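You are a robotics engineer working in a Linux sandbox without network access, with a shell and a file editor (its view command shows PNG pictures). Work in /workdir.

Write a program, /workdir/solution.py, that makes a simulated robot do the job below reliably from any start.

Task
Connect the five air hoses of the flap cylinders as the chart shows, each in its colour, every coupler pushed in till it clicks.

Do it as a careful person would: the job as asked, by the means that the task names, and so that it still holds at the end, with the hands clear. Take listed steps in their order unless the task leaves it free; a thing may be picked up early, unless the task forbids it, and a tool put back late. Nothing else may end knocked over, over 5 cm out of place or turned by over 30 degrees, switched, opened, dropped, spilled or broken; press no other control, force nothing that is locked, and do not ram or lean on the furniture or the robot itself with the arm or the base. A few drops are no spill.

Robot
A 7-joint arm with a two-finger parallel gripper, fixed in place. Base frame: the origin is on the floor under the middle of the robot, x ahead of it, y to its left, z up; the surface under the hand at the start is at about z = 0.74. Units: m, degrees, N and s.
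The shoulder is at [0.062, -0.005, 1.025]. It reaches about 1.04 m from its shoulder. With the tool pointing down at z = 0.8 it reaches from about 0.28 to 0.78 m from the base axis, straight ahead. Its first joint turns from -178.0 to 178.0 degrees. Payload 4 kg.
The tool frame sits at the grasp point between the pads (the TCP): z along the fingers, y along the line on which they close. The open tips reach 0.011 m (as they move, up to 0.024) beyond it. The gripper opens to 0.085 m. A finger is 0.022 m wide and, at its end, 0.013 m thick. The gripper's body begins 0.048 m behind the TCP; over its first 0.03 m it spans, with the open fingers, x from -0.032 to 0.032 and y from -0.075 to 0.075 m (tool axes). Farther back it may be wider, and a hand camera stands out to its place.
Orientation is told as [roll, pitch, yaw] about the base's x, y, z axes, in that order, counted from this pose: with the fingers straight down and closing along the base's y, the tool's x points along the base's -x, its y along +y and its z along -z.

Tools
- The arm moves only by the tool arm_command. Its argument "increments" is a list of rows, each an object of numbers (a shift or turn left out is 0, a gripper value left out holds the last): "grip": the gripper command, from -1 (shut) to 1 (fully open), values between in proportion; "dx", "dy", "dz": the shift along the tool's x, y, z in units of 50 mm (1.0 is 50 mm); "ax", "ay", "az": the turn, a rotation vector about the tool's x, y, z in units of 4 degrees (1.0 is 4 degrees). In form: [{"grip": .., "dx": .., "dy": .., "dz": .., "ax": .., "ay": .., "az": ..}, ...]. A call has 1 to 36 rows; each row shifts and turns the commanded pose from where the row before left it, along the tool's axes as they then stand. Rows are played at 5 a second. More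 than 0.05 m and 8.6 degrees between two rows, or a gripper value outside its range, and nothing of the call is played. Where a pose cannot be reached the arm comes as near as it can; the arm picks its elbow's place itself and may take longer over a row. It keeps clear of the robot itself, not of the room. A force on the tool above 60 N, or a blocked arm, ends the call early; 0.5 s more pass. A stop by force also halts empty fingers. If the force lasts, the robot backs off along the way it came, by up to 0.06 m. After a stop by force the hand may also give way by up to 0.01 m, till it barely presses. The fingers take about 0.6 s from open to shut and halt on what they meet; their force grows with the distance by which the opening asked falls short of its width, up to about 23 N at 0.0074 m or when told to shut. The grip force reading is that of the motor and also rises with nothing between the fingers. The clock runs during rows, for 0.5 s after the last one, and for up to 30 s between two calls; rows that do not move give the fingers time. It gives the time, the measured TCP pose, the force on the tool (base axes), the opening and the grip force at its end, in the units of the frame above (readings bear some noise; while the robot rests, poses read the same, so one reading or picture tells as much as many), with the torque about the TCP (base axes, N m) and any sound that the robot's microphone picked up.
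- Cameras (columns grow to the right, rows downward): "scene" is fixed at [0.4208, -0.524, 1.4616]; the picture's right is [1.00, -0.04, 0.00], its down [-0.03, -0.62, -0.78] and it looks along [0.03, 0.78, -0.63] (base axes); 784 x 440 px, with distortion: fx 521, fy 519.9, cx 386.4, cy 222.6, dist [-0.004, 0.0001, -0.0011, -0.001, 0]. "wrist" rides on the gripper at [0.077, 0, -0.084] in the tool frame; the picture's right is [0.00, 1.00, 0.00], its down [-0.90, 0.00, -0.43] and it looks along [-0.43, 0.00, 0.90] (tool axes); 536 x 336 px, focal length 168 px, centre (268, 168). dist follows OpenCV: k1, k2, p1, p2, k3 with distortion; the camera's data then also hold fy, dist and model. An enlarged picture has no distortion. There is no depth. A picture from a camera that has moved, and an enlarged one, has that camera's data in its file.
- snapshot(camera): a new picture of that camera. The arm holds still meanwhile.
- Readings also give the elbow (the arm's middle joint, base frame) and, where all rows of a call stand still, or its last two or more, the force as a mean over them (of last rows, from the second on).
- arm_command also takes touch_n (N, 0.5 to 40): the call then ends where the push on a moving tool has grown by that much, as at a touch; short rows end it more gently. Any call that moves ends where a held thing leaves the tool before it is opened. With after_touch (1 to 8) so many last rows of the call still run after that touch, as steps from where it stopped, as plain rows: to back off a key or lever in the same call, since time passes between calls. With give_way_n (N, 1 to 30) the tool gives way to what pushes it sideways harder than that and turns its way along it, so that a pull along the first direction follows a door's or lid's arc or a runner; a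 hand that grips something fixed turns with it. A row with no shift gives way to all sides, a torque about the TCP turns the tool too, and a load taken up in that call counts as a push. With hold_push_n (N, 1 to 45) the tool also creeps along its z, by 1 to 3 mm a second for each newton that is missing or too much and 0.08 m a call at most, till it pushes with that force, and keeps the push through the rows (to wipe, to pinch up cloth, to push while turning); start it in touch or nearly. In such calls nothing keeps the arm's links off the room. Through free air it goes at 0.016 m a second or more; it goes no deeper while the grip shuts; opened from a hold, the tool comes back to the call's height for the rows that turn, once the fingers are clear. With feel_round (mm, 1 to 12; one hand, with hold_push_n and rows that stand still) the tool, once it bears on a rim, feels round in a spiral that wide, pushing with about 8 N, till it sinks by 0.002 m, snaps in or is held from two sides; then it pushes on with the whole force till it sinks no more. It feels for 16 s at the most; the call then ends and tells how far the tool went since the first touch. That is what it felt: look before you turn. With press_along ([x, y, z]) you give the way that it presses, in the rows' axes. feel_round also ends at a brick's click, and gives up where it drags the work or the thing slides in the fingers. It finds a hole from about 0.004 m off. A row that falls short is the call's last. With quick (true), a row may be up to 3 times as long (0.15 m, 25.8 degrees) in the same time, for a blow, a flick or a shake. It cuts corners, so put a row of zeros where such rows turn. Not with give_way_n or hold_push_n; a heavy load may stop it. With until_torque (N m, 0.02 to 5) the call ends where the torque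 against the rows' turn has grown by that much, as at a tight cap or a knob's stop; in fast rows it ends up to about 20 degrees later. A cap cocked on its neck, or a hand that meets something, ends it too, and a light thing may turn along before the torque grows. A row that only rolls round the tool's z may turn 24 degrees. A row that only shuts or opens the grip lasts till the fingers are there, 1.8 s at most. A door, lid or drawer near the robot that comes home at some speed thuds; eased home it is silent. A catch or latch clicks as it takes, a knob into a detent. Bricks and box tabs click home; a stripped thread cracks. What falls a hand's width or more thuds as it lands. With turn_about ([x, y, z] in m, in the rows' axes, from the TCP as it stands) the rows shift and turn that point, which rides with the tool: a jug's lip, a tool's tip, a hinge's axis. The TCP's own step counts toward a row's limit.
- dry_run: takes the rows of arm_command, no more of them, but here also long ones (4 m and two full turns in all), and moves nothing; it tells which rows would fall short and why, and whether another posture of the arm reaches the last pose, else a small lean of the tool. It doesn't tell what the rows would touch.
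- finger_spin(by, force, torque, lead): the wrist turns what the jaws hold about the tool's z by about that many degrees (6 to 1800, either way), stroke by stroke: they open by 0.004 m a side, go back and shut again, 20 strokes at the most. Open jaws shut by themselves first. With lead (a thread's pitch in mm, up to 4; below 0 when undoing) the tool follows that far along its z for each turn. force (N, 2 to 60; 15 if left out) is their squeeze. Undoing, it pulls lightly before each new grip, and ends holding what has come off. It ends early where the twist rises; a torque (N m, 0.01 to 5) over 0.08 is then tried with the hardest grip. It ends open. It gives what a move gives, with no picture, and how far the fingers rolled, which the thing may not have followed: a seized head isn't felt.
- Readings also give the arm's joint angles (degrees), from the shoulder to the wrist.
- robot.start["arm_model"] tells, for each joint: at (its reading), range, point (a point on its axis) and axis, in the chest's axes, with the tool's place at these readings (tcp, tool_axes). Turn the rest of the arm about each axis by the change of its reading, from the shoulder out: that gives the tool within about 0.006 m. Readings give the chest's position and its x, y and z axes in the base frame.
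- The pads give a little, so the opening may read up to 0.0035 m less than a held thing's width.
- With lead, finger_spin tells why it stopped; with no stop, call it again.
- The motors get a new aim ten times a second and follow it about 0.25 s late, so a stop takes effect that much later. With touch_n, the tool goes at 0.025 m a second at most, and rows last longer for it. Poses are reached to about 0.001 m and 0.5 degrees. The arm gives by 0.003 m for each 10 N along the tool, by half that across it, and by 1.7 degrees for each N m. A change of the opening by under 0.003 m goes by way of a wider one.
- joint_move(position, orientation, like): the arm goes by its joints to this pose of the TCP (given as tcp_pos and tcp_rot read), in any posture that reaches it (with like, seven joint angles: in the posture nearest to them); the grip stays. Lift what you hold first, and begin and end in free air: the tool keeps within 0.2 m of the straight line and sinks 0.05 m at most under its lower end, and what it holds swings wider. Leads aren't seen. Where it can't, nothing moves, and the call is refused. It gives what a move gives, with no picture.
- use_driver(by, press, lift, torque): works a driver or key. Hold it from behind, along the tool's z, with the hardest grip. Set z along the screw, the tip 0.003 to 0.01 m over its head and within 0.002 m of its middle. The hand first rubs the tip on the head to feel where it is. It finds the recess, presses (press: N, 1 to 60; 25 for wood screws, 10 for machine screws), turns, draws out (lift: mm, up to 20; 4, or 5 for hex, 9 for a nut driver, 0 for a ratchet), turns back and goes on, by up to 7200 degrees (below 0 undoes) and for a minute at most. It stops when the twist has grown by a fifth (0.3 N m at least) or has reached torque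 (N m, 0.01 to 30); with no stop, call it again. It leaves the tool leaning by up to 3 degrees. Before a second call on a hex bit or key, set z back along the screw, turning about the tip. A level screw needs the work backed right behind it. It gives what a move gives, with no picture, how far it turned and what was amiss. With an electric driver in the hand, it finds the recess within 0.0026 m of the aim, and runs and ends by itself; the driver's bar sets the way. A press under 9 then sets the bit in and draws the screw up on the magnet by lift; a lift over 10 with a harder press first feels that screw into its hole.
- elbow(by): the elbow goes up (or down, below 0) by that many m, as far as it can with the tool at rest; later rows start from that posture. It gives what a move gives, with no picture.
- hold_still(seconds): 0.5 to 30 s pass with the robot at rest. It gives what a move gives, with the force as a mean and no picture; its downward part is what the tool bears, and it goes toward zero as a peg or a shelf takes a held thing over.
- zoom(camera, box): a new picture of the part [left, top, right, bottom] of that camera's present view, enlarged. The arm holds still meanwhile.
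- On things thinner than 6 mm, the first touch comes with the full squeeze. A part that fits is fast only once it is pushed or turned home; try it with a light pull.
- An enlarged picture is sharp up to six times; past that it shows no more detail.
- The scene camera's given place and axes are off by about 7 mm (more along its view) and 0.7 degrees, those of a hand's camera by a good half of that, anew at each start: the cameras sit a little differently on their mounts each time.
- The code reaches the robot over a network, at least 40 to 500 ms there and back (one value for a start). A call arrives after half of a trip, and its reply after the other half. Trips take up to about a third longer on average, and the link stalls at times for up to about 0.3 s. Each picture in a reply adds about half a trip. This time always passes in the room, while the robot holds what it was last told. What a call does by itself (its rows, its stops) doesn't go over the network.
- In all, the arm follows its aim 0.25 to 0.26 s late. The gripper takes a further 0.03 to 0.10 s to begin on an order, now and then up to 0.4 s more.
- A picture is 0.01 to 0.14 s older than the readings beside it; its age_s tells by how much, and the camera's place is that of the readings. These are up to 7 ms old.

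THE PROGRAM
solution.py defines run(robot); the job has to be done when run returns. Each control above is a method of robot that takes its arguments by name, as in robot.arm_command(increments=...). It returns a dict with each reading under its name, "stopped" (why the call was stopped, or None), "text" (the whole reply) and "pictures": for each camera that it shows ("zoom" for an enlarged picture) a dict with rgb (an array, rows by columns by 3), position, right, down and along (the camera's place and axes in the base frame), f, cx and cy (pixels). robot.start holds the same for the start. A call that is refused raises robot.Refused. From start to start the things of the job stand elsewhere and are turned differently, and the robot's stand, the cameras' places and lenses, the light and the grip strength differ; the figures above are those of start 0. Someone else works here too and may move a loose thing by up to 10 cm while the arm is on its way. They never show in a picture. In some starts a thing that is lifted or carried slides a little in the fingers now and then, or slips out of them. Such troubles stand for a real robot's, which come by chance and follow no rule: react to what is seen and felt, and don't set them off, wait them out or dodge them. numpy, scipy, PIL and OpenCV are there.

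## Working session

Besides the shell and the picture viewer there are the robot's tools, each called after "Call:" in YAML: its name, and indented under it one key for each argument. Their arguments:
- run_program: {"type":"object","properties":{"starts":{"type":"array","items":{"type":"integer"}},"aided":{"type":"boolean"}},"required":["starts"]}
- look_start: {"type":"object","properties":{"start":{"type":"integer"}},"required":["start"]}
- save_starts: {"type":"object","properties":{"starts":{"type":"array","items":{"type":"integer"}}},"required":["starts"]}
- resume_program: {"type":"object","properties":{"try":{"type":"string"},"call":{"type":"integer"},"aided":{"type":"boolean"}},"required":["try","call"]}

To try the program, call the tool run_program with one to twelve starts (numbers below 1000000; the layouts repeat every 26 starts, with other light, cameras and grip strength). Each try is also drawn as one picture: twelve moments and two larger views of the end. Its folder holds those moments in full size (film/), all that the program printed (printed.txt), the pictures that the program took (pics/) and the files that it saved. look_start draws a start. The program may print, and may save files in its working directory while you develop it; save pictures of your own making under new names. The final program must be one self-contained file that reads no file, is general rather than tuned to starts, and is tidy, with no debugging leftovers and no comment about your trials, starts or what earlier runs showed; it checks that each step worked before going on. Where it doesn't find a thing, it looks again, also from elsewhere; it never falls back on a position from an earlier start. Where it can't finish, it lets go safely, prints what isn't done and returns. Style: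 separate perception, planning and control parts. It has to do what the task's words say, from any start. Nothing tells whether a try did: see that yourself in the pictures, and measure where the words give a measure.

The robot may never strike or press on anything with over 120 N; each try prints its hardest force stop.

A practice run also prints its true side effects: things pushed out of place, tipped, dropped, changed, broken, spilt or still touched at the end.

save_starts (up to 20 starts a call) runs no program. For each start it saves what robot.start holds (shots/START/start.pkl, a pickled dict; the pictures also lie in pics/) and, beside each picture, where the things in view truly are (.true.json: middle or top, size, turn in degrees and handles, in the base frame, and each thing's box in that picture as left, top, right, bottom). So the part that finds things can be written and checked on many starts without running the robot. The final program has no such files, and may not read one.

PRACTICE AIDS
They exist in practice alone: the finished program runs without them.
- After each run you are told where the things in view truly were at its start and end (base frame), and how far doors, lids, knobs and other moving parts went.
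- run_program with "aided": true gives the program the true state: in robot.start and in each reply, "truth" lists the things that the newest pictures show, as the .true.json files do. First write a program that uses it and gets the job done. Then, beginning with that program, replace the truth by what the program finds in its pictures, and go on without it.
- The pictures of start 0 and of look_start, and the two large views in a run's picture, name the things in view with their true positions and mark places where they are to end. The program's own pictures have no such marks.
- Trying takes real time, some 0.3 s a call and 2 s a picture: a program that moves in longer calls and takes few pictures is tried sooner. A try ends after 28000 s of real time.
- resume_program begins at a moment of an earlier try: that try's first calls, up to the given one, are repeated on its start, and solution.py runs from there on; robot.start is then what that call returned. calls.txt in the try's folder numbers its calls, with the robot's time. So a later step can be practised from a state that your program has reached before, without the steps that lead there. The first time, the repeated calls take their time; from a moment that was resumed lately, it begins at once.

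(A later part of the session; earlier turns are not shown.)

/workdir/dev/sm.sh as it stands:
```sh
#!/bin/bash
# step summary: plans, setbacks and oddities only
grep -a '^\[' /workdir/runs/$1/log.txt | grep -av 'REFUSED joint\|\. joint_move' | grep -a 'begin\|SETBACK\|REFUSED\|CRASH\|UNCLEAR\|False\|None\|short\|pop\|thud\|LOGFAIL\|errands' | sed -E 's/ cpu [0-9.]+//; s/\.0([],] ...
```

Call:
run_program:
  starts: [49,50,51,44,42,31,43,41,39,34,38,26]
  aided: true

```text
start 49: the program ran to its end; ended at 825 s after 357 calls; force stops 0; side effects: none; picture: runs/022_start49/film.png
truly, at the start (base frame, m): air hose middle [0.297, 0.547, 0.772]; hose coupler middle [0.13, 0.629, 0.747], turned -121.0 degrees; hose coupler middle [0.474, 0.502, 0.771], turned 93.0 degrees; air hose middle [0.323, 0.315, 0.744]; hose coupler middle [0.205, 0.463, 0.747], turned 34.0 degrees; hose coupler middle [0.449, 0.173, 0.747], turned -135.0 degrees; air hose middle [0.39, 0.385, 0.744]; hose coupler middle [0.26, 0.523, 0.747], turned 52.0 degrees; hose coupler middle [0.515, 0.242, 0.747], turned -144.0 degrees; air hose middle [0.623, 0.091, 0.744]; hose coupler middle [0.484, 0.221, 0.747], turned 53.0 degrees; hose coupler middle [0.755, -0.044, 0.747], turned -138.0 degrees; air hose middle [0.785, 0.019, 0.744]; hose coupler middle [0.653, 0.155, 0.747], turned 45.0 degrees; hose coupler middle [0.911, -0.123, 0.747], turned -138.0 degrees
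truly, at the end (base frame, m): air hose middle [0.584, 0.417, 0.894]; hose coupler middle [0.555, 0.505, 0.801], turned -14.0 degrees; hose coupler middle [0.605, 0.322, 0.801], turned -14.0 degrees; air hose middle [0.522, 0.406, 0.899]; hose coupler middle [0.474, 0.453, 0.801], turned 99.0 degrees; hose coupler middle [0.573, 0.353, 0.801], turned -121.0 degrees; air hose middle [0.471, 0.464, 0.889]; hose coupler middle [0.389, 0.537, 0.801], turned -12.0 degrees; hose coupler middle [0.542, 0.384, 0.8], turned -137.0 degrees; air hose middle [0.699, 0.23, 0.902]; hose coupler middle [0.667, 0.259, 0.801], turned 61.0 degrees; hose coupler middle [0.735, 0.191, 0.801], turned -105.0 degrees; air hose middle [0.732, 0.204, 0.876]; hose coupler middle [0.636, 0.291, 0.801], turned 74.0 degrees; hose coupler middle [0.82, 0.106, 0.801], turned -118.0 degrees
found the rig from 29 sightings of its ports
the chart shows: red hose from IN to AIR; yellow hose from left ROD to A; yellow hose from C to right ROD; blue hose from left REAR to B; blue hose from D to right REAR
the fingers didn't get hold
the fingers didn't get hold
the fingers didn't get hold
a red coupler clicked into IN
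a red coupler clicked into AIR
a yellow coupler clicked into left ROD
a yellow coupler clicked into A
a blue coupler clicked into B
a blue coupler clicked into left REAR
a yellow coupler clicked into right ROD
a yellow coupler clicked into C
a blue coupler clicked into right REAR
a blue coupler clicked into D
done: all five hoses are connected

start 50: the program ran to its end; ended at 826 s after 327 calls; force stops 0; side effects: none; picture: runs/022_start50/film.png
truly, at the start (base frame, m): air hose middle [0.144, 0.348, 0.744]; hose coupler middle [-0.012, 0.456, 0.747], turned 59.0 degrees; hose coupler middle [0.294, 0.232, 0.747], turned -128.0 degrees; air hose middle [0.231, 0.434, 0.744]; hose coupler middle [0.124, 0.591, 0.747], turned 63.0 degrees; hose coupler middle [0.33, 0.273, 0.747], turned -153.0 degrees; air hose middle [0.268, 0.348, 0.744]; hose coupler middle [0.164, 0.506, 0.747], turned 36.0 degrees; hose coupler middle [0.365, 0.185, 0.747], turned -149.0 degrees; air hose middle [0.655, -0.12, 0.743]; hose coupler middle [0.545, -0.25, 0.688], turned 42.0 degrees; hose coupler middle [0.801, -0.004, 0.748], turned 78.0 degrees; air hose middle [0.578, -0.005, 0.749]; hose coupler middle [0.441, 0.126, 0.747], turned -131.0 degrees; hose coupler middle [0.719, -0.131, 0.747], turned 50.0 degrees; hose chart middle [0.681, 0.488, 0.873], turned -52.0 degrees
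truly, at the end (base frame, m): air hose middle [0.475, 0.381, 0.894]; hose coupler middle [0.449, 0.47, 0.801], turned 65.0 degrees; hose coupler middle [0.499, 0.286, 0.801], turned -84.0 degrees; air hose middle [0.415, 0.37, 0.899]; hose coupler middle [0.367, 0.417, 0.801], turned 73.0 degrees; hose coupler middle [0.467, 0.317, 0.801], turned -116.0 degrees; air hose middle [0.359, 0.428, 0.889]; hose coupler middle [0.283, 0.502, 0.801], turned 89.0 degrees; hose coupler middle [0.436, 0.349, 0.801], turned -105.0 degrees; air hose middle [0.594, 0.185, 0.901]; hose coupler middle [0.56, 0.224, 0.801], turned 47.0 degrees; hose coupler middle [0.629, 0.155, 0.801], turned -159.0 degrees; air hose middle [0.624, 0.168, 0.875]; hose coupler middle [0.53, 0.255, 0.801], turned -107.0 degrees; hose coupler middle [0.714, 0.071, 0.801], turned -32.0 degrees
found the rig from 30 sightings of its ports
the chart shows: red hose from IN to AIR; yellow hose from C to right ROD; yellow hose from left ROD to A; blue hose from D to right REAR; blue hose from left REAR to B
a red coupler clicked into IN
a red coupler clicked into AIR
a yellow coupler clicked into A
a yellow coupler clicked into left ROD
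a blue coupler clicked into B
a blue coupler clicked into left REAR
laid a blue hose out anew
a yellow coupler clicked into C
a yellow coupler clicked into right ROD
a blue coupler clicked into D
a blue coupler clicked into right REAR
done: all five hoses are connected

start 51: the program ran to its end; ended at 911 s after 345 calls; force stops 0; side effects: none; picture: runs/022_start51/film.png
truly, at the start (base frame, m): air hose middle [0.224, 0.278, 0.744]; hose coupler middle [0.085, 0.407, 0.747], turned 42.0 degrees; hose coupler middle [0.377, 0.167, 0.747], turned -118.0 degrees; air hose middle [0.237, 0.337, 0.744]; hose coupler middle [0.103, 0.471, 0.747], turned 53.0 degrees; hose coupler middle [0.365, 0.197, 0.747], turned -141.0 degrees; air hose middle [0.33, 0.323, 0.744]; hose coupler middle [0.187, 0.447, 0.747], turned 50.0 degrees; hose coupler middle [0.467, 0.193, 0.747], turned -133.0 degrees; air hose middle [0.42, 0.033, 0.744]; hose coupler middle [0.283, 0.164, 0.747], turned 48.0 degrees; hose coupler middle [0.55, -0.105, 0.747], turned -139.0 degrees; air hose middle [0.693, -0.001, 0.744]; hose coupler middle [0.55, 0.123, 0.747], turned 50.0 degrees; hose coupler middle [0.83, -0.132, 0.747], turned -134.0 degrees
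truly, at the end (base frame, m): air hose middle [0.473, 0.381, 0.894]; hose coupler middle [0.449, 0.47, 0.801], turned 85.0 degrees; hose coupler middle [0.499, 0.286, 0.801], turned -85.0 degrees; air hose middle [0.418, 0.373, 0.899]; hose coupler middle [0.367, 0.417, 0.801], turned 58.0 degrees; hose coupler middle [0.467, 0.318, 0.801], turned -114.0 degrees; air hose middle [0.365, 0.429, 0.889]; hose coupler middle [0.283, 0.502, 0.801], turned -12.0 degrees; hose coupler middle [0.436, 0.348, 0.801], turned -131.0 degrees; air hose middle [0.594, 0.194, 0.902]; hose coupler middle [0.561, 0.224, 0.801], turned 58.0 degrees; hose coupler middle [0.629, 0.156, 0.801], turned -105.0 degrees; air hose middle [0.627, 0.169, 0.877]; hose coupler middle [0.53, 0.255, 0.801], turned 56.0 degrees; hose coupler middle [0.714, 0.071, 0.801], turned -97.0 degrees
found the rig from 30 sightings of its ports
the chart shows: red hose from IN to AIR; yellow hose from left ROD to A; yellow hose from C to right ROD; blue hose from left REAR to B; blue hose from D to right REAR
laid a red hose out anew
laid a red hose out anew
a red coupler clicked into IN
a red coupler clicked into AIR
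a yellow coupler clicked into left ROD
a yellow coupler clicked into A
a blue coupler clicked into B
a blue coupler clicked into left REAR
a yellow coupler clicked into right ROD
a yellow coupler clicked into C
a blue coupler clicked into right REAR
a blue coupler clicked into D
done: all five hoses are connected

start 44: the program ran to its end; ended at 800 s after 347 calls; force stops 0; side effects: none; picture: runs/022_start44/film.png
truly, at the start (base frame, m): air hose middle [0.266, 0.453, 0.746]; hose coupler middle [0.137, 0.586, 0.747], turned -126.0 degrees; hose coupler middle [0.349, 0.286, 0.747], turned -49.0 degrees; air hose middle [0.331, 0.392, 0.745]; hose coupler middle [0.221, 0.546, 0.748], turned -37.0 degrees; hose coupler middle [0.433, 0.232, 0.747], turned -149.0 degrees; air hose middle [0.31, 0.575, 0.744]; hose coupler middle [0.185, 0.717, 0.747], turned 42.0 degrees; hose coupler middle [0.428, 0.427, 0.747], turned -141.0 degrees; air hose middle [0.569, 0.178, 0.744]; hose coupler middle [0.422, 0.298, 0.747], turned 46.0 degrees; hose coupler middle [0.719, 0.063, 0.747], turned -130.0 degrees; air hose middle [0.599, 0.142, 0.746]; hose coupler middle [0.505, 0.307, 0.748], turned 26.0 degrees; hose coupler middle [0.692, -0.024, 0.748], turned -147.0 degrees
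truly, at the end (base frame, m): air hose middle [0.546, 0.526, 0.894]; hose coupler middle [0.52, 0.611, 0.801], turned 82.0 degrees; hose coupler middle [0.569, 0.428, 0.801], turned -81.0 degrees; air hose middle [0.49, 0.506, 0.899]; hose coupler middle [0.439, 0.559, 0.801], turned 2.0 degrees; hose coupler middle [0.538, 0.458, 0.801], turned 159.0 degrees; air hose middle [0.434, 0.574, 0.889]; hose coupler middle [0.354, 0.643, 0.801], turned 52.0 degrees; hose coupler middle [0.507, 0.491, 0.801], turned -105.0 degrees; air hose middle [0.666, 0.328, 0.902]; hose coupler middle [0.632, 0.366, 0.801], turned 17.0 degrees; hose coupler middle [0.7, 0.297, 0.801], turned -179.0 degrees; air hose middle [0.695, 0.307, 0.873]; hose coupler middle [0.601, 0.397, 0.801], turned -120.0 degrees; hose coupler middle [0.785, 0.212, 0.801], turned 138.0 degrees
found the rig from 31 sightings of its ports
the chart shows: red hose from IN to AIR; yellow hose from left ROD to A; yellow hose from C to right ROD; blue hose from left REAR to B; blue hose from D to right REAR
a red coupler clicked into IN
laid a red hose out anew
a red coupler clicked into AIR
a yellow coupler clicked into A
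a yellow coupler clicked into left ROD
a blue coupler clicked into left REAR
a blue coupler clicked into B
a yellow coupler clicked into right ROD
a yellow coupler clicked into C
a blue coupler clicked into D
a blue coupler clicked into right REAR
done: all five hoses are connected

start 42: the program ran to its end; ended at 754 s after 325 calls; force stops 0; side effects: none; picture: runs/022_start42/film.png
truly, at the start (base frame, m): air hose middle [0.337, 0.196, 0.744]; hose coupler middle [0.193, 0.319, 0.747], turned 53.0 degrees; hose coupler middle [0.474, 0.065, 0.747], turned -134.0 degrees; air hose middle [0.327, 0.406, 0.744]; hose coupler middle [0.186, 0.533, 0.747], turned 54.0 degrees; hose coupler middle [0.462, 0.273, 0.747], turned -137.0 degrees; air hose middle [0.34, 0.269, 0.744]; hose coupler middle [0.2, 0.396, 0.747], turned 48.0 degrees; hose coupler middle [0.474, 0.134, 0.747], turned -135.0 degrees; air hose middle [0.706, -0.019, 0.744]; hose coupler middle [0.572, 0.114, 0.747], turned -121.0 degrees; hose coupler middle [0.82, -0.17, 0.747], turned -151.0 degrees; air hose middle [0.731, -0.072, 0.746]; hose coupler middle [0.563, 0.016, 0.747], turned 59.0 degrees; hose coupler middle [0.901, -0.156, 0.747], turned -109.0 degrees
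truly, at the end (base frame, m): air hose middle [0.58, 0.346, 0.893]; hose coupler middle [0.555, 0.435, 0.801], turned 93.0 degrees; hose coupler middle [0.605, 0.251, 0.801], turned -74.0 degrees; air hose middle [0.525, 0.338, 0.899]; hose coupler middle [0.474, 0.382, 0.801], turned 61.0 degrees; hose coupler middle [0.574, 0.283, 0.801], turned -113.0 degrees; air hose middle [0.472, 0.393, 0.889]; hose coupler middle [0.389, 0.467, 0.801], turned -1.0 degrees; hose coupler middle [0.542, 0.313, 0.8], turned -155.0 degrees; air hose middle [0.705, 0.165, 0.901]; hose coupler middle [0.666, 0.189, 0.801], turned 41.0 degrees; hose coupler middle [0.736, 0.12, 0.801], turned -99.0 degrees; air hose middle [0.73, 0.128, 0.878]; hose coupler middle [0.636, 0.219, 0.801], turned 20.0 degrees; hose coupler middle [0.82, 0.035, 0.801], turned -149.0 degrees
found the rig from 31 sightings of its ports
the chart shows: red hose from IN to AIR; yellow hose from left ROD to A; yellow hose from C to right ROD; blue hose from left REAR to B; blue hose from D to right REAR
a red coupler clicked into IN
a red coupler clicked into AIR
a yellow coupler clicked into left ROD
a yellow coupler clicked into A
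a blue coupler clicked into B
a blue coupler clicked into left REAR
a blue coupler clicked into right REAR
a blue coupler clicked into D
a yellow coupler clicked into C
a yellow coupler clicked into right ROD
done: all five hoses are connected

start 31: the program ran to its end; ended at 703 s after 302 calls; force stops 0; side effects: none; picture: runs/022_start31/film.png
truly, at the start (base frame, m): air hose middle [0.232, 0.229, 0.744]; hose coupler middle [0.097, 0.362, 0.747], turned 49.0 degrees; hose coupler middle [0.36, 0.089, 0.747], turned -138.0 degrees; air hose middle [0.225, 0.302, 0.744]; hose coupler middle [0.098, 0.443, 0.747], turned 49.0 degrees; hose coupler middle [0.346, 0.156, 0.747], turned -143.0 degrees; air hose middle [0.266, 0.372, 0.744]; hose coupler middle [0.129, 0.503, 0.747], turned 47.0 degrees; hose coupler middle [0.397, 0.235, 0.747], turned -136.0 degrees; air hose middle [0.589, 0.017, 0.746]; hose coupler middle [0.456, 0.15, 0.747], turned 44.0 degrees; hose coupler middle [0.743, -0.092, 0.747], turned -27.0 degrees; air hose middle [0.658, -0.043, 0.744]; hose coupler middle [0.553, 0.114, 0.747], turned 40.0 degrees; hose coupler middle [0.756, -0.205, 0.747], turned -148.0 degrees
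truly, at the end (base frame, m): air hose middle [0.473, 0.381, 0.893]; hose coupler middle [0.449, 0.47, 0.801], turned 96.0 degrees; hose coupler middle [0.499, 0.286, 0.801], turned -90.0 degrees; air hose middle [0.415, 0.371, 0.899]; hose coupler middle [0.367, 0.417, 0.801], turned 94.0 degrees; hose coupler middle [0.467, 0.317, 0.801], turned -116.0 degrees; air hose middle [0.361, 0.429, 0.889]; hose coupler middle [0.283, 0.502, 0.801], turned 76.0 degrees; hose coupler middle [0.436, 0.349, 0.801], turned -107.0 degrees; air hose middle [0.599, 0.199, 0.901]; hose coupler middle [0.561, 0.224, 0.801], turned 45.0 degrees; hose coupler middle [0.63, 0.155, 0.801], turned -73.0 degrees; air hose middle [0.62, 0.164, 0.877]; hose coupler middle [0.53, 0.255, 0.801], turned 71.0 degrees; hose coupler middle [0.714, 0.071, 0.801], turned -103.0 degrees
found the rig from 29 sightings of its ports
the chart shows: red hose from IN to AIR; yellow hose from left ROD to A; yellow hose from C to right ROD; blue hose from left REAR to B; blue hose from D to right REAR
a red coupler clicked into IN
a red coupler clicked into AIR
a yellow coupler clicked into A
a yellow coupler clicked into left ROD
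a blue coupler clicked into B
a blue coupler clicked into left REAR
a blue coupler clicked into right REAR
a blue coupler clicked into D
a yellow coupler clicked into right ROD
a yellow coupler clicked into C
done: all five hoses are connected

start 43: the program ran to its end; ended at 927 s after 393 calls; force stops 0; side effects: none; picture: runs/022_start43/film.png
truly, at the start (base frame, m): air hose middle [0.243, 0.225, 0.744]; hose coupler middle [0.101, 0.349, 0.747], turned 53.0 degrees; hose coupler middle [0.379, 0.092, 0.747], turned -135.0 degrees; air hose middle [0.419, 0.264, 0.744]; hose coupler middle [0.283, 0.396, 0.747], turned 89.0 degrees; hose coupler middle [0.549, 0.126, 0.747], turned -152.0 degrees; air hose middle [0.302, 0.336, 0.744]; hose coupler middle [0.19, 0.489, 0.747], turned 42.0 degrees; hose coupler middle [0.408, 0.179, 0.747], turned -152.0 degrees; air hose middle [0.638, 0.02, 0.744]; hose coupler middle [0.489, 0.137, 0.747], turned 141.0 degrees; hose coupler middle [0.786, -0.1, 0.747], turned -134.0 degrees; air hose middle [0.62, -0.035, 0.744]; hose coupler middle [0.466, 0.075, 0.747], turned 51.0 degrees; hose coupler middle [0.784, -0.131, 0.747], turned -114.0 degrees
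truly, at the end (base frame, m): air hose middle [0.544, 0.31, 0.893]; hose coupler middle [0.52, 0.399, 0.801], turned 104.0 degrees; hose coupler middle [0.569, 0.215, 0.801], turned -91.0 degrees; air hose middle [0.49, 0.297, 0.899]; hose coupler middle [0.439, 0.347, 0.801], turned 32.0 degrees; hose coupler middle [0.538, 0.246, 0.801], turned -153.0 degrees; air hose middle [0.432, 0.361, 0.888]; hose coupler middle [0.354, 0.431, 0.801], turned 99.0 degrees; hose coupler middle [0.507, 0.278, 0.801], turned -105.0 degrees; air hose middle [0.674, 0.126, 0.901]; hose coupler middle [0.632, 0.154, 0.801], turned 11.0 degrees; hose coupler middle [0.7, 0.084, 0.801], turned -105.0 degrees; air hose middle [0.693, 0.092, 0.874]; hose coupler middle [0.784, 0.0, 0.801], turned -10.0 degrees; hose coupler middle [0.6, 0.184, 0.801], turned -147.0 degrees
found the rig from 30 sightings of its ports
the chart shows: red hose from IN to AIR; yellow hose from C to right ROD; yellow hose from left ROD to A; blue hose from D to right REAR; blue hose from left REAR to B
a red coupler clicked into IN
a red coupler clicked into AIR
a yellow coupler clicked into A
a yellow coupler clicked into left ROD
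laid a blue hose out anew
a blue coupler clicked into left REAR
a blue coupler clicked into B
a blue coupler clicked into D
a blue coupler clicked into right REAR
laid a yellow hose out anew
laid a yellow hose out anew
laid a yellow hose out anew
a yellow coupler clicked into right ROD
a yellow coupler clicked into C
done: all five hoses are connected

start 41: the program ran to its end; ended at 835 s after 354 calls; force stops 0; side effects: none; picture: runs/022_start41/film.png
truly, at the start (base frame, m): air hose middle [0.242, 0.405, 0.744]; hose coupler middle [0.104, 0.536, 0.747], turned 51.0 degrees; hose coupler middle [0.373, 0.268, 0.747], turned -137.0 degrees; air hose middle [0.226, 0.482, 0.744]; hose coupler middle [0.083, 0.606, 0.747], turned 55.0 degrees; hose coupler middle [0.363, 0.351, 0.747], turned -136.0 degrees; air hose middle [0.318, 0.471, 0.744]; hose coupler middle [0.195, 0.615, 0.747], turned 41.0 degrees; hose coupler middle [0.434, 0.321, 0.747], turned -142.0 degrees; air hose middle [0.672, 0.242, 0.775]; hose coupler middle [0.493, 0.243, 0.749], turned -94.0 degrees; hose coupler middle [0.832, 0.317, 0.749], turned 119.0 degrees; air hose middle [0.64, 0.085, 0.747]; hose coupler middle [0.507, 0.22, 0.747], turned -129.0 degrees; hose coupler middle [0.765, -0.058, 0.747], turned 36.0 degrees
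truly, at the end (base frame, m): air hose middle [0.509, 0.488, 0.893]; hose coupler middle [0.484, 0.576, 0.801], turned 96.0 degrees; hose coupler middle [0.534, 0.393, 0.801], turned -88.0 degrees; air hose middle [0.457, 0.475, 0.899]; hose coupler middle [0.404, 0.523, 0.801], turned 5.0 degrees; hose coupler middle [0.503, 0.423, 0.801], turned -168.0 degrees; air hose middle [0.401, 0.54, 0.889]; hose coupler middle [0.319, 0.608, 0.801], turned 57.0 degrees; hose coupler middle [0.472, 0.455, 0.801], turned -109.0 degrees; air hose middle [0.628, 0.297, 0.902]; hose coupler middle [0.596, 0.33, 0.801], turned 37.0 degrees; hose coupler middle [0.665, 0.262, 0.801], turned -59.0 degrees; air hose middle [0.661, 0.271, 0.875]; hose coupler middle [0.566, 0.361, 0.801], turned -66.0 degrees; hose coupler middle [0.749, 0.177, 0.801], turned 30.0 degrees
found the rig from 30 sightings of its ports
the chart shows: red hose from IN to AIR; yellow hose from left ROD to A; yellow hose from C to right ROD; blue hose from left REAR to B; blue hose from D to right REAR
a red coupler clicked into IN
a red coupler clicked into AIR
a yellow coupler clicked into A
a yellow coupler clicked into left ROD
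a blue coupler clicked into left REAR
a blue coupler clicked into B
a yellow coupler clicked into right ROD
a yellow coupler clicked into C
laid a blue hose out anew
laid a blue hose out anew
a blue coupler clicked into right REAR
a blue coupler clicked into D
done: all five hoses are connected

start 39: the program ran to its end; ended at 745 s after 317 calls; force stops 0; side effects: none; picture: runs/022_start39/film.png
truly, at the start (base frame, m): air hose middle [0.223, 0.487, 0.744]; hose coupler middle [0.081, 0.613, 0.747], turned 48.0 degrees; hose coupler middle [0.358, 0.354, 0.747], turned -134.0 degrees; air hose middle [0.368, 0.497, 0.746]; hose coupler middle [0.205, 0.59, 0.747], turned -26.0 degrees; hose coupler middle [0.503, 0.367, 0.747], turned 42.0 degrees; air hose middle [0.275, 0.564, 0.744]; hose coupler middle [0.141, 0.687, 0.747], turned -135.0 degrees; hose coupler middle [0.339, 0.395, 0.75], turned 101.0 degrees; air hose middle [0.524, 0.281, 0.744]; hose coupler middle [0.386, 0.41, 0.747], turned -155.0 degrees; hose coupler middle [0.654, 0.143, 0.747], turned -141.0 degrees; air hose middle [0.628, 0.128, 0.744]; hose coupler middle [0.478, 0.243, 0.747], turned 52.0 degrees; hose coupler middle [0.773, 0.006, 0.747], turned -131.0 degrees
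truly, at the end (base frame, m): air hose middle [0.51, 0.559, 0.893]; hose coupler middle [0.484, 0.647, 0.801], turned 61.0 degrees; hose coupler middle [0.534, 0.463, 0.801], turned -91.0 degrees; air hose middle [0.458, 0.547, 0.899]; hose coupler middle [0.403, 0.594, 0.801], turned 5.0 degrees; hose coupler middle [0.503, 0.494, 0.801], turned -137.0 degrees; air hose middle [0.399, 0.604, 0.889]; hose coupler middle [0.318, 0.679, 0.801], turned 4.0 degrees; hose coupler middle [0.472, 0.525, 0.801], turned -158.0 degrees; air hose middle [0.623, 0.367, 0.901]; hose coupler middle [0.596, 0.401, 0.801], turned 111.0 degrees; hose coupler middle [0.665, 0.332, 0.801], turned -105.0 degrees; air hose middle [0.658, 0.345, 0.876]; hose coupler middle [0.565, 0.432, 0.801], turned 159.0 degrees; hose coupler middle [0.749, 0.248, 0.801], turned -99.0 degrees
found the rig from 28 sightings of its ports
the chart shows: red hose from IN to AIR; yellow hose from left ROD to A; yellow hose from C to right ROD; blue hose from left REAR to B; blue hose from D to right REAR
a red coupler clicked into IN
a red coupler clicked into AIR
a blue coupler clicked into left REAR
a blue coupler clicked into B
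a yellow coupler clicked into left ROD
a yellow coupler clicked into A
a yellow coupler clicked into right ROD
a yellow coupler clicked into C
a blue coupler clicked into right REAR
a blue coupler clicked into D
done: all five hoses are connected

start 34: the program ran to its end; ended at 869 s after 347 calls; force stops 0; side effects: none; picture: runs/022_start34/film.png
truly, at the start (base frame, m): air hose middle [0.283, 0.249, 0.744]; hose coupler middle [0.153, 0.387, 0.747], turned 47.0 degrees; hose coupler middle [0.406, 0.105, 0.747], turned -140.0 degrees; air hose middle [0.33, 0.418, 0.744]; hose coupler middle [0.195, 0.55, 0.747], turned 52.0 degrees; hose coupler middle [0.459, 0.278, 0.747], turned -140.0 degrees; air hose middle [0.346, 0.284, 0.744]; hose coupler middle [0.239, 0.44, 0.747], turned 35.0 degrees; hose coupler middle [0.446, 0.122, 0.747], turned -148.0 degrees; air hose middle [0.705, 0.042, 0.744]; hose coupler middle [0.567, 0.173, 0.747], turned 53.0 degrees; hose coupler middle [0.836, -0.094, 0.747], turned -139.0 degrees; air hose middle [0.682, -0.074, 0.744]; hose coupler middle [0.514, 0.014, 0.747], turned 63.0 degrees; hose coupler middle [0.846, -0.17, 0.747], turned -120.0 degrees
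truly, at the end (base frame, m): air hose middle [0.58, 0.347, 0.893]; hose coupler middle [0.555, 0.435, 0.801], turned 94.0 degrees; hose coupler middle [0.605, 0.251, 0.801], turned -89.0 degrees; air hose middle [0.523, 0.335, 0.899]; hose coupler middle [0.474, 0.382, 0.8], turned 82.0 degrees; hose coupler middle [0.573, 0.282, 0.801], turned -119.0 degrees; air hose middle [0.471, 0.392, 0.889]; hose coupler middle [0.389, 0.467, 0.801], turned -20.0 degrees; hose coupler middle [0.542, 0.313, 0.801], turned -142.0 degrees; air hose middle [0.706, 0.163, 0.901]; hose coupler middle [0.667, 0.189, 0.801], turned 7.0 degrees; hose coupler middle [0.736, 0.12, 0.801], turned -83.0 degrees; air hose middle [0.73, 0.128, 0.878]; hose coupler middle [0.636, 0.219, 0.801], turned 26.0 degrees; hose coupler middle [0.82, 0.036, 0.801], turned -148.0 degrees
found the rig from 32 sightings of its ports
the chart shows: red hose from IN to AIR; yellow hose from left ROD to A; yellow hose from C to right ROD; blue hose from left REAR to B; blue hose from D to right REAR
a red coupler clicked into IN
a red coupler clicked into AIR
a yellow coupler clicked into left ROD
a yellow coupler clicked into A
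a blue coupler clicked into B
a blue coupler clicked into left REAR
the coupler didn't go into right REAR
a blue coupler clicked into right REAR
a blue coupler clicked into D
a yellow coupler clicked into C
a yellow coupler clicked into right ROD
done: all five hoses are connected

start 38: the program ran to its end; ended at 787 s after 313 calls; force stops 0; side effects: none; picture: runs/022_start38/film.png
truly, at the start (base frame, m): air hose middle [0.338, 0.212, 0.747]; hose coupler middle [0.158, 0.269, 0.747], turned 73.0 degrees; hose coupler middle [0.509, 0.13, 0.747], turned -118.0 degrees; air hose middle [0.259, 0.341, 0.747]; hose coupler middle [0.123, 0.473, 0.747], turned -135.0 degrees; hose coupler middle [0.407, 0.222, 0.747], turned 53.0 degrees; air hose middle [0.257, 0.236, 0.744]; hose coupler middle [0.149, 0.392, 0.747], turned 41.0 degrees; hose coupler middle [0.372, 0.086, 0.747], turned -139.0 degrees; air hose middle [0.589, 0.089, 0.744]; hose coupler middle [0.453, 0.221, 0.747], turned 59.0 degrees; hose coupler middle [0.719, -0.05, 0.747], turned -141.0 degrees; air hose middle [0.583, -0.089, 0.744]; hose coupler middle [0.435, 0.03, 0.747], turned 52.0 degrees; hose coupler middle [0.725, -0.215, 0.747], turned -131.0 degrees
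truly, at the end (base frame, m): air hose middle [0.504, 0.341, 0.893]; hose coupler middle [0.484, 0.435, 0.801], turned 164.0 degrees; hose coupler middle [0.534, 0.251, 0.801], turned -121.0 degrees; air hose middle [0.456, 0.339, 0.899]; hose coupler middle [0.403, 0.382, 0.801], turned 8.0 degrees; hose coupler middle [0.503, 0.282, 0.801], turned -55.0 degrees; air hose middle [0.398, 0.39, 0.889]; hose coupler middle [0.319, 0.467, 0.801], turned -29.0 degrees; hose coupler middle [0.471, 0.313, 0.801], turned -160.0 degrees; air hose middle [0.633, 0.164, 0.901]; hose coupler middle [0.596, 0.189, 0.801], turned 61.0 degrees; hose coupler middle [0.665, 0.12, 0.801], turned -91.0 degrees; air hose middle [0.655, 0.128, 0.877]; hose coupler middle [0.565, 0.22, 0.801], turned 66.0 degrees; hose coupler middle [0.749, 0.036, 0.801], turned -96.0 degrees
found the rig from 30 sightings of its ports
the chart shows: red hose from IN to AIR; yellow hose from C to right ROD; yellow hose from left ROD to A; blue hose from D to right REAR; blue hose from left REAR to B
a red coupler clicked into IN
a red coupler clicked into AIR
a blue coupler clicked into B
a blue coupler clicked into left REAR
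a yellow coupler clicked into left ROD
a yellow coupler clicked into A
a blue coupler clicked into right REAR
a blue coupler clicked into D
a yellow coupler clicked into right ROD
a yellow coupler clicked into C
done: all five hoses are connected

start 26: the program ran to its end; ended at 904 s after 342 calls; force stops 0; side effects: none; picture: runs/022_start26/film.png
truly, at the start (base frame, m): air hose middle [0.185, 0.451, 0.744]; hose coupler middle [0.052, 0.586, 0.747], turned 49.0 degrees; hose coupler middle [0.311, 0.309, 0.747], turned -139.0 degrees; air hose middle [0.245, 0.457, 0.744]; hose coupler middle [0.106, 0.586, 0.747], turned 54.0 degrees; hose coupler middle [0.379, 0.322, 0.747], turned -138.0 degrees; air hose middle [0.386, 0.419, 0.744]; hose coupler middle [0.24, 0.54, 0.747], turned 53.0 degrees; hose coupler middle [0.529, 0.294, 0.747], turned -134.0 degrees; air hose middle [0.542, 0.119, 0.745]; hose coupler middle [0.452, 0.286, 0.747], turned 29.0 degrees; hose coupler middle [0.616, -0.055, 0.747], turned -158.0 degrees; air hose middle [0.616, 0.084, 0.744]; hose coupler middle [0.474, 0.209, 0.747], turned 53.0 degrees; hose coupler middle [0.747, -0.054, 0.747], turned -143.0 degrees
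truly, at the end (base frame, m): air hose middle [0.508, 0.488, 0.894]; hose coupler middle [0.484, 0.576, 0.801], turned 102.0 degrees; hose coupler middle [0.534, 0.393, 0.801], turned -88.0 degrees; air hose middle [0.453, 0.479, 0.899]; hose coupler middle [0.403, 0.523, 0.8], turned 62.0 degrees; hose coupler middle [0.503, 0.424, 0.801], turned -96.0 degrees; air hose middle [0.4, 0.535, 0.889]; hose coupler middle [0.318, 0.608, 0.801], turned -6.0 degrees; hose coupler middle [0.472, 0.455, 0.801], turned -147.0 degrees; air hose middle [0.631, 0.302, 0.901]; hose coupler middle [0.596, 0.33, 0.801], turned 128.0 degrees; hose coupler middle [0.665, 0.261, 0.801], turned -131.0 degrees; air hose middle [0.657, 0.267, 0.877]; hose coupler middle [0.565, 0.361, 0.801], turned 20.0 degrees; hose coupler middle [0.749, 0.177, 0.801], turned -156.0 degrees
found the rig from 29 sightings of its ports
the chart shows: red hose from IN to AIR; yellow hose from left ROD to A; yellow hose from C to right ROD; blue hose from left REAR to B; blue hose from D to right REAR
a red coupler clicked into IN
a red coupler clicked into AIR
a yellow coupler clicked into left ROD
a yellow coupler clicked into A
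the coupler didn't go into B
a blue coupler clicked into B
a blue coupler clicked into left REAR
a blue coupler clicked into right REAR
a blue coupler clicked into D
a yellow coupler clicked into C
a yellow coupler clicked into right ROD
done: all five hoses are connected
```

```bash
cd /workdir; for s in 49 34 26 43; do echo "== $s"; dev/sm.sh 022_start$s 200; done; cat dev/lg.sh
```

```text
== 49
[24 81s] begin SHIFT red w 0.006 to [-0.22, -0.16, -0.02] from [-0.292, -0.022, 0.003] lean 0 op 0.032 tilt 18 wind 122 turn -29 cost 1.2 (g 0.1) #0 {129  [9.4, 9.7, 12.7]} {260  [1.2, 1.8, 2.8]}
[30 91s] SETBACK the fingers didn't get hold
[40 122s] begin SHIFT red w 0.014 to [-0.44, -0.18, -0.02] from [-0.306, -0.04, -0.001] lean 20 op 0.032 tilt 32 wind 103 turn 0 cost 3.9 (g 0.0) #0 {378  [11, 11.2, 12.1]} {41  [4, 4, 5]}
[46 132s] SETBACK the fingers didn't get hold
[56 165s] begin SHIFT red w 0.006 to [-0.21, -0.15, -0.01] from [-0.28, -0.008, 0.005] lean 25 op 0.032 tilt 31 wind 102 turn -30 cost 1.0 (g 0.0) #0 {120  [9.1, 9.4, 11.5]} {282  [1.1, 1.3, 1.4]}
[63 176s] SETBACK the fingers didn't get hold
[73 200s] begin red->IN hd 30 from [-0.226, 0.041, -0.02] lean 52 op 0.032 tilt 13 wind 151 turn -134 cost 3.1 (g 0.0) #0 {161  [3.1, 3.4, 3.4]}
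[102 264s] begin red->AIR hd -10 from [-0.263, -0.055, -0.033] lean 45 op 0.032 tilt 13 wind 294 turn 47 cost 1.5 (g 0.0) #0 {91  [1.6, 1.6, 2.6]}
[133 332s] begin yellow->left ROD hd -60 from [-0.388, -0.102, -0.04] lean 45 op 0.032 tilt 60 wind 276 turn 31 cost 1.5 (g 0.2) #0 {519  [1.6, 1.7, 2, 4.2]}
[159 394s] begin yellow->A hd 20 from [-0.072, -0.083, -0.032] lean 45 op 0.032 tilt 13 wind 53 turn -29 cost 0.2 (g 0.0) #0 {370  [0.3, 0.6, 0.7]}
[189 455s] begin blue->B hd 20 from [-0.005, -0.215, -0.042] lean 45 op 0.032 tilt 45 wind 79 turn -71 cost 2.7 (g 0.1) #0 {171  [3, 4.2, 4.4]}
[216 517s] begin blue->left REAR hd -20 from [-0.266, -0.112, -0.032] lean 45 op 0.032 tilt 13 wind 309 turn 24 cost 0.2 (g 0.0) #0 {387  [0.4, 0.4, 0.9]}
[244 581s] begin yellow->right ROD hd 20 from [0.53, -0.098, -0.04] lean 45 op 0.032 tilt 58 wind 122 turn -65 cost 1.8 (g 0.1) #0 {373  [1.8, 2.1, 2.2]}
[272 648s] begin yellow->C hd 0 from [0.065, -0.06, -0.033] lean 45 op 0.032 tilt 34 wind 14 turn 26 cost 0.3 (g 0.0) #0 {156  [0.6, 1.2, 2]}
[300 704s] begin blue->right REAR hd 30 from [0.366, -0.152, -0.042] lean 45 op 0.032 tilt 45 wind 123 turn -61 cost 2.5 (g 0.1) #0 {192  [2.5, 3.4, 3.6]}
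[328 765s] begin blue->D hd -10 from [-0.025, -0.134, -0.032] lean 45 op 0.032 tilt 34 wind 24 turn 3 cost 0.2 (g 0.0) #0 {196  [0.6, 0.7, 2.4]}
== 34
[24 95s] begin red->IN hd 50 from [-0.037, -0.244, -0.042] lean 45 op 0.032 tilt 45 wind 76 turn -37 cost 2.1 (g 0.1) #0 {261  [2.3, 2.6, 2.6]}
[53 161s] begin red->AIR hd -10 from [-0.183, -0.159, -0.031] lean 45 op 0.032 tilt 1 wind 326 turn 28 cost 1.7 (g 0.0) #0 {150  [1.8, 2, 2.3]}
[81 232s] begin yellow->left ROD hd -70 from [-0.393, -0.126, -0.042] lean 45 op 0.032 tilt 45 wind 265 turn 32 cost 1.8 (g 0.1) #0 {568  [2, 2, 2.4, 2.5]}
[110 301s] begin yellow->A hd 20 from [-0.067, -0.101, -0.033] lean 45 op 0.032 tilt 8 wind 62 turn -30 cost 0.2 (g 0.0) #0 {403  [0.3, 0.5, 0.5]}
[140 368s] begin blue->B hd 20 from [-0.122, -0.084, -0.042] lean 38 op 0.024 tilt 38 wind 76 turn -71 cost 2.1 (g 0.6) #0 {190  [2.3, 2.5, 3.8]}
[169 438s] begin blue->left REAR hd -20 from [-0.285, -0.055, -0.034] lean 38 op 0.032 tilt 16 wind 310 turn 30 cost 1.7 (g 1.3) #0 {90  [2, 3.9, 5.1]}
[196 504s] begin blue->right REAR hd 40 from [0.409, -0.08, -0.042] lean 45 op 0.024 tilt 45 wind 129 turn -51 cost 1.9 (g 0.5) #0 {341  [1.9, 2.1, 2.7]}
[214 533s] push False
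[218 544s] insert False
[220 549s] SETBACK the coupler didn't go into right REAR
[230 594s] begin blue->right REAR hd 20 from [0.185, -0, 0.012] lean 45 op 0.032 tilt 33 wind 50 turn 16 cost 1.8 (g 0.0) #0 {882  [1.8, 1.9, 2]}
[257 654s] begin blue->D hd -20 from [-0.059, -0.055, -0.032] lean 45 op 0.032 tilt 35 wind 8 turn 10 cost 0.2 (g 0.0) #0 {148  [0.8, 0.9, 2.9]}
[286 729s] begin yellow->C hd -20 from [0.104, -0.231, -0.042] lean 45 op 0.032 tilt 45 wind 338 turn 57 cost 2.7 (g 0.1) #0 {117  [4.5, 7, 8.3]}
[316 805s] begin yellow->right ROD hd 10 from [0.284, -0.056, -0.032] lean 45 op 0.032 tilt 33 wind 77 turn -21 cost 0.1 (g 0.0) #0 {126  [0.2, 0.2, 0.6]}
== 26
[24 90s] begin red->IN hd 50 from [-0.099, -0.217, -0.042] lean 45 op 0.032 tilt 45 wind 53 turn -38 cost 2.5 (g 0.1) #0 {273  [2.8, 3, 3.1]}
[53 161s] begin red->AIR hd -10 from [-0.186, -0.159, -0.032] lean 45 op 0.032 tilt 3 wind 301 turn 32 cost 1.6 (g 0.0) #0 {123  [1.7, 1.8, 1.9]}
[82 237s] begin yellow->left ROD hd -50 from [-0.311, -0.105, -0.039] lean 45 op 0.032 tilt 59 wind 283 turn 31 cost 1.5 (g 0.3) #0 {396  [1.8, 2.9, 5.5]}
[110 313s] begin yellow->A hd 20 from [-0.057, -0.059, -0.033] lean 45 op 0.032 tilt 7 wind 59 turn -43 cost 0.2 (g 0.0) #0 {264  [0.3, 0.5, 3]}
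[138 384s] begin blue->B hd 30 from [-0.059, -0.16, -0.042] lean 45 op 0.032 tilt 45 wind 64 turn -62 cost 2.8 (g 0.1) #0 {186  [3, 3.9, 4]}
[156 418s] push False
[160 424s] insert False
[162 430s] SETBACK the coupler didn't go into B
[172 471s] begin blue->B hd 10 from [-0.045, 0, 0.013] lean 38 op 0.032 tilt 51 wind 19 turn -0 cost 0.9 (g 0.1) #0 {696  [1.2, 1.9, 2.4]}
[199 540s] begin blue->left REAR hd -20 from [-0.286, -0.079, -0.032] lean 45 op 0.032 tilt 13 wind 290 turn 30 cost 0.2 (g 0.0) #0 {288  [0.4, 0.5, 2.2]}
[229 614s] begin blue->right REAR hd 50 from [0.375, -0.259, -0.042] lean 45 op 0.032 tilt 45 wind 93 turn -17 cost 2.1 (g 0.1) #0 {388  [2.2, 2.5, 2.6]}
[256 684s] begin blue->D hd -20 from [-0.045, -0.083, -0.032] lean 45 op 0.032 tilt 3 wind 293 turn 49 cost 0.4 (g 0.1) #0 {242  [0.5, 0.6, 1.3]}
[285 759s] begin yellow->C hd -20 from [0.088, -0.172, -0.042] lean 45 op 0.032 tilt 45 wind 313 turn 67 cost 2.0 (g 0.1) #0 {133  [2.3, 2.3, 3.1]}
[312 836s] begin yellow->right ROD hd 20 from [0.277, -0.075, -0.031] lean 45 op 0.032 tilt 34 wind 72 turn -22 cost 0.1 (g 0.0) #0 {300  [0.2, 0.3, 0.4]}
== 43
[24 81s] begin red->IN hd 50 from [-0.047, -0.221, -0.042] lean 52 op 0.032 tilt 52 wind 75 turn -44 cost 2.5 (g 0.7) #0 {108  [2.8, 3.1, 3.2]}
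[52 140s] begin red->AIR hd -10 from [-0.218, -0.124, -0.034] lean 45 op 0.032 tilt 3 wind 305 turn 45 cost 1.7 (g 0.0) #0 {114  [1.8, 1.9, 4.3]}
[79 210s] begin yellow->A hd 30 from [-0.088, -0.14, -0.042] lean 45 op 0.032 tilt 45 wind 65 turn -51 cost 1.5 (g 0.1) #0 {306  [1.8, 3.2, 8.4]}
[107 269s] begin yellow->left ROD hd -20 from [-0.338, -0.059, -0.033] lean 38 op 0.032 tilt 7 wind 273 turn 52 cost 1.2 (g 0.7) #0 {96  [1.4, 1.6, 2.5]}
[138 338s] begin SHIFT blue w 0.014 to [-0.34, -0.14, -0.02] from [-0.324, -0.075, -0.042] lean 0 op 0.032 tilt 9 wind 71 turn 9 cost 1.3 (g 1.1) #0 {0  []} {22  [1.4, 1.4, 2]}
[157 388s] begin blue->left REAR hd -10 from [-0.344, -0.131, -0.042] lean 52 op 0.032 tilt 52 wind 294 turn 73 cost 3.3 (g 0.1) #0 {151  [3.8, 4.3, 4.7]}
[187 459s] begin blue->B hd 10 from [0.048, -0.059, -0.031] lean 45 op 0.032 tilt 32 wind 61 turn -16 cost 0.2 (g 0.0) #0 {147  [0.4, 0.5, 0.7]}
[216 528s] begin blue->D hd -30 from [-0.001, -0.112, -0.042] lean 45 op 0.032 tilt 45 wind 320 turn 56 cost 1.6 (g 0.1) #0 {296  [2.9, 3.6, 6.8]}
[246 590s] begin blue->right REAR hd 20 from [0.327, -0.053, -0.029] lean 38 op 0.032 tilt 37 wind 75 turn -6 cost 0.7 (g 0.5) #0 {213  [0.9, 1.1, 1.2]}
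[275 655s] begin SHIFT yellow w 0.014 to [0.01, -0.14, -0.02] from [0.032, -0.173, -0.042] lean 0 op 0.032 tilt 0 wind 310 turn -5 cost 0.2 (g 0.1) #0 {126  [8.5, 10, 11.8]} {118  [0.2, 0.2, 0.6]}
[293 701s] begin SHIFT yellow w 0.014 to [-0.03, -0.15, -0.02] from [0.002, -0.143, -0.042] lean 0 op 0.032 tilt 0 wind 301 turn -0 cost 0.2 (g 0.1) #0 {106  [7.9, 9.4, 11.3]} {118  [0.2, 0.2, 0.4]}
[311 747s] begin SHIFT yellow w 0.014 to [-0.08, -0.14, -0.02] from [-0.035, -0.145, -0.043] lean 20 op 0.032 tilt 8 wind 120 turn -1 cost 0.0 (g 0.0) #0 {0  []} {116  [0.1, 0.2, 0.5]}
[329 799s] begin yellow->right ROD hd -50 from [-0.083, -0.144, -0.042] lean 45 op 0.032 tilt 45 wind 317 turn 37 cost 6.9 (g 0.1) #0 {93  [7.1, 8.3, 10]}
[361 864s] begin yellow->C hd -10 from [0.519, -0.134, -0.032] lean 45 op 0.032 tilt 33 wind 72 turn -19 cost 0.8 (g 0.0) #0 {63  [0.9, 1.5, 1.9]}
#!/bin/bash
# lg.sh run from to [width]
awk -v a=$2 -v b=$3 '{ if (match($0,/^\[[0-9]+ /)) n=substr($0,2,RLENGTH-2)+0; if (n>=a && n<=b) print }' /workdir/runs/$1/log.txt | grep -a "^\[" | sed -E 's/arm_command//; s/stopped in row ([0-9]+).*/STOP\1/; s/\.0([],])/\1/g; s/\{\}//; s/row [0-9, ]+ \(row/(row/; s/ +/ /g' | cut -c1-${4:-190}
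```

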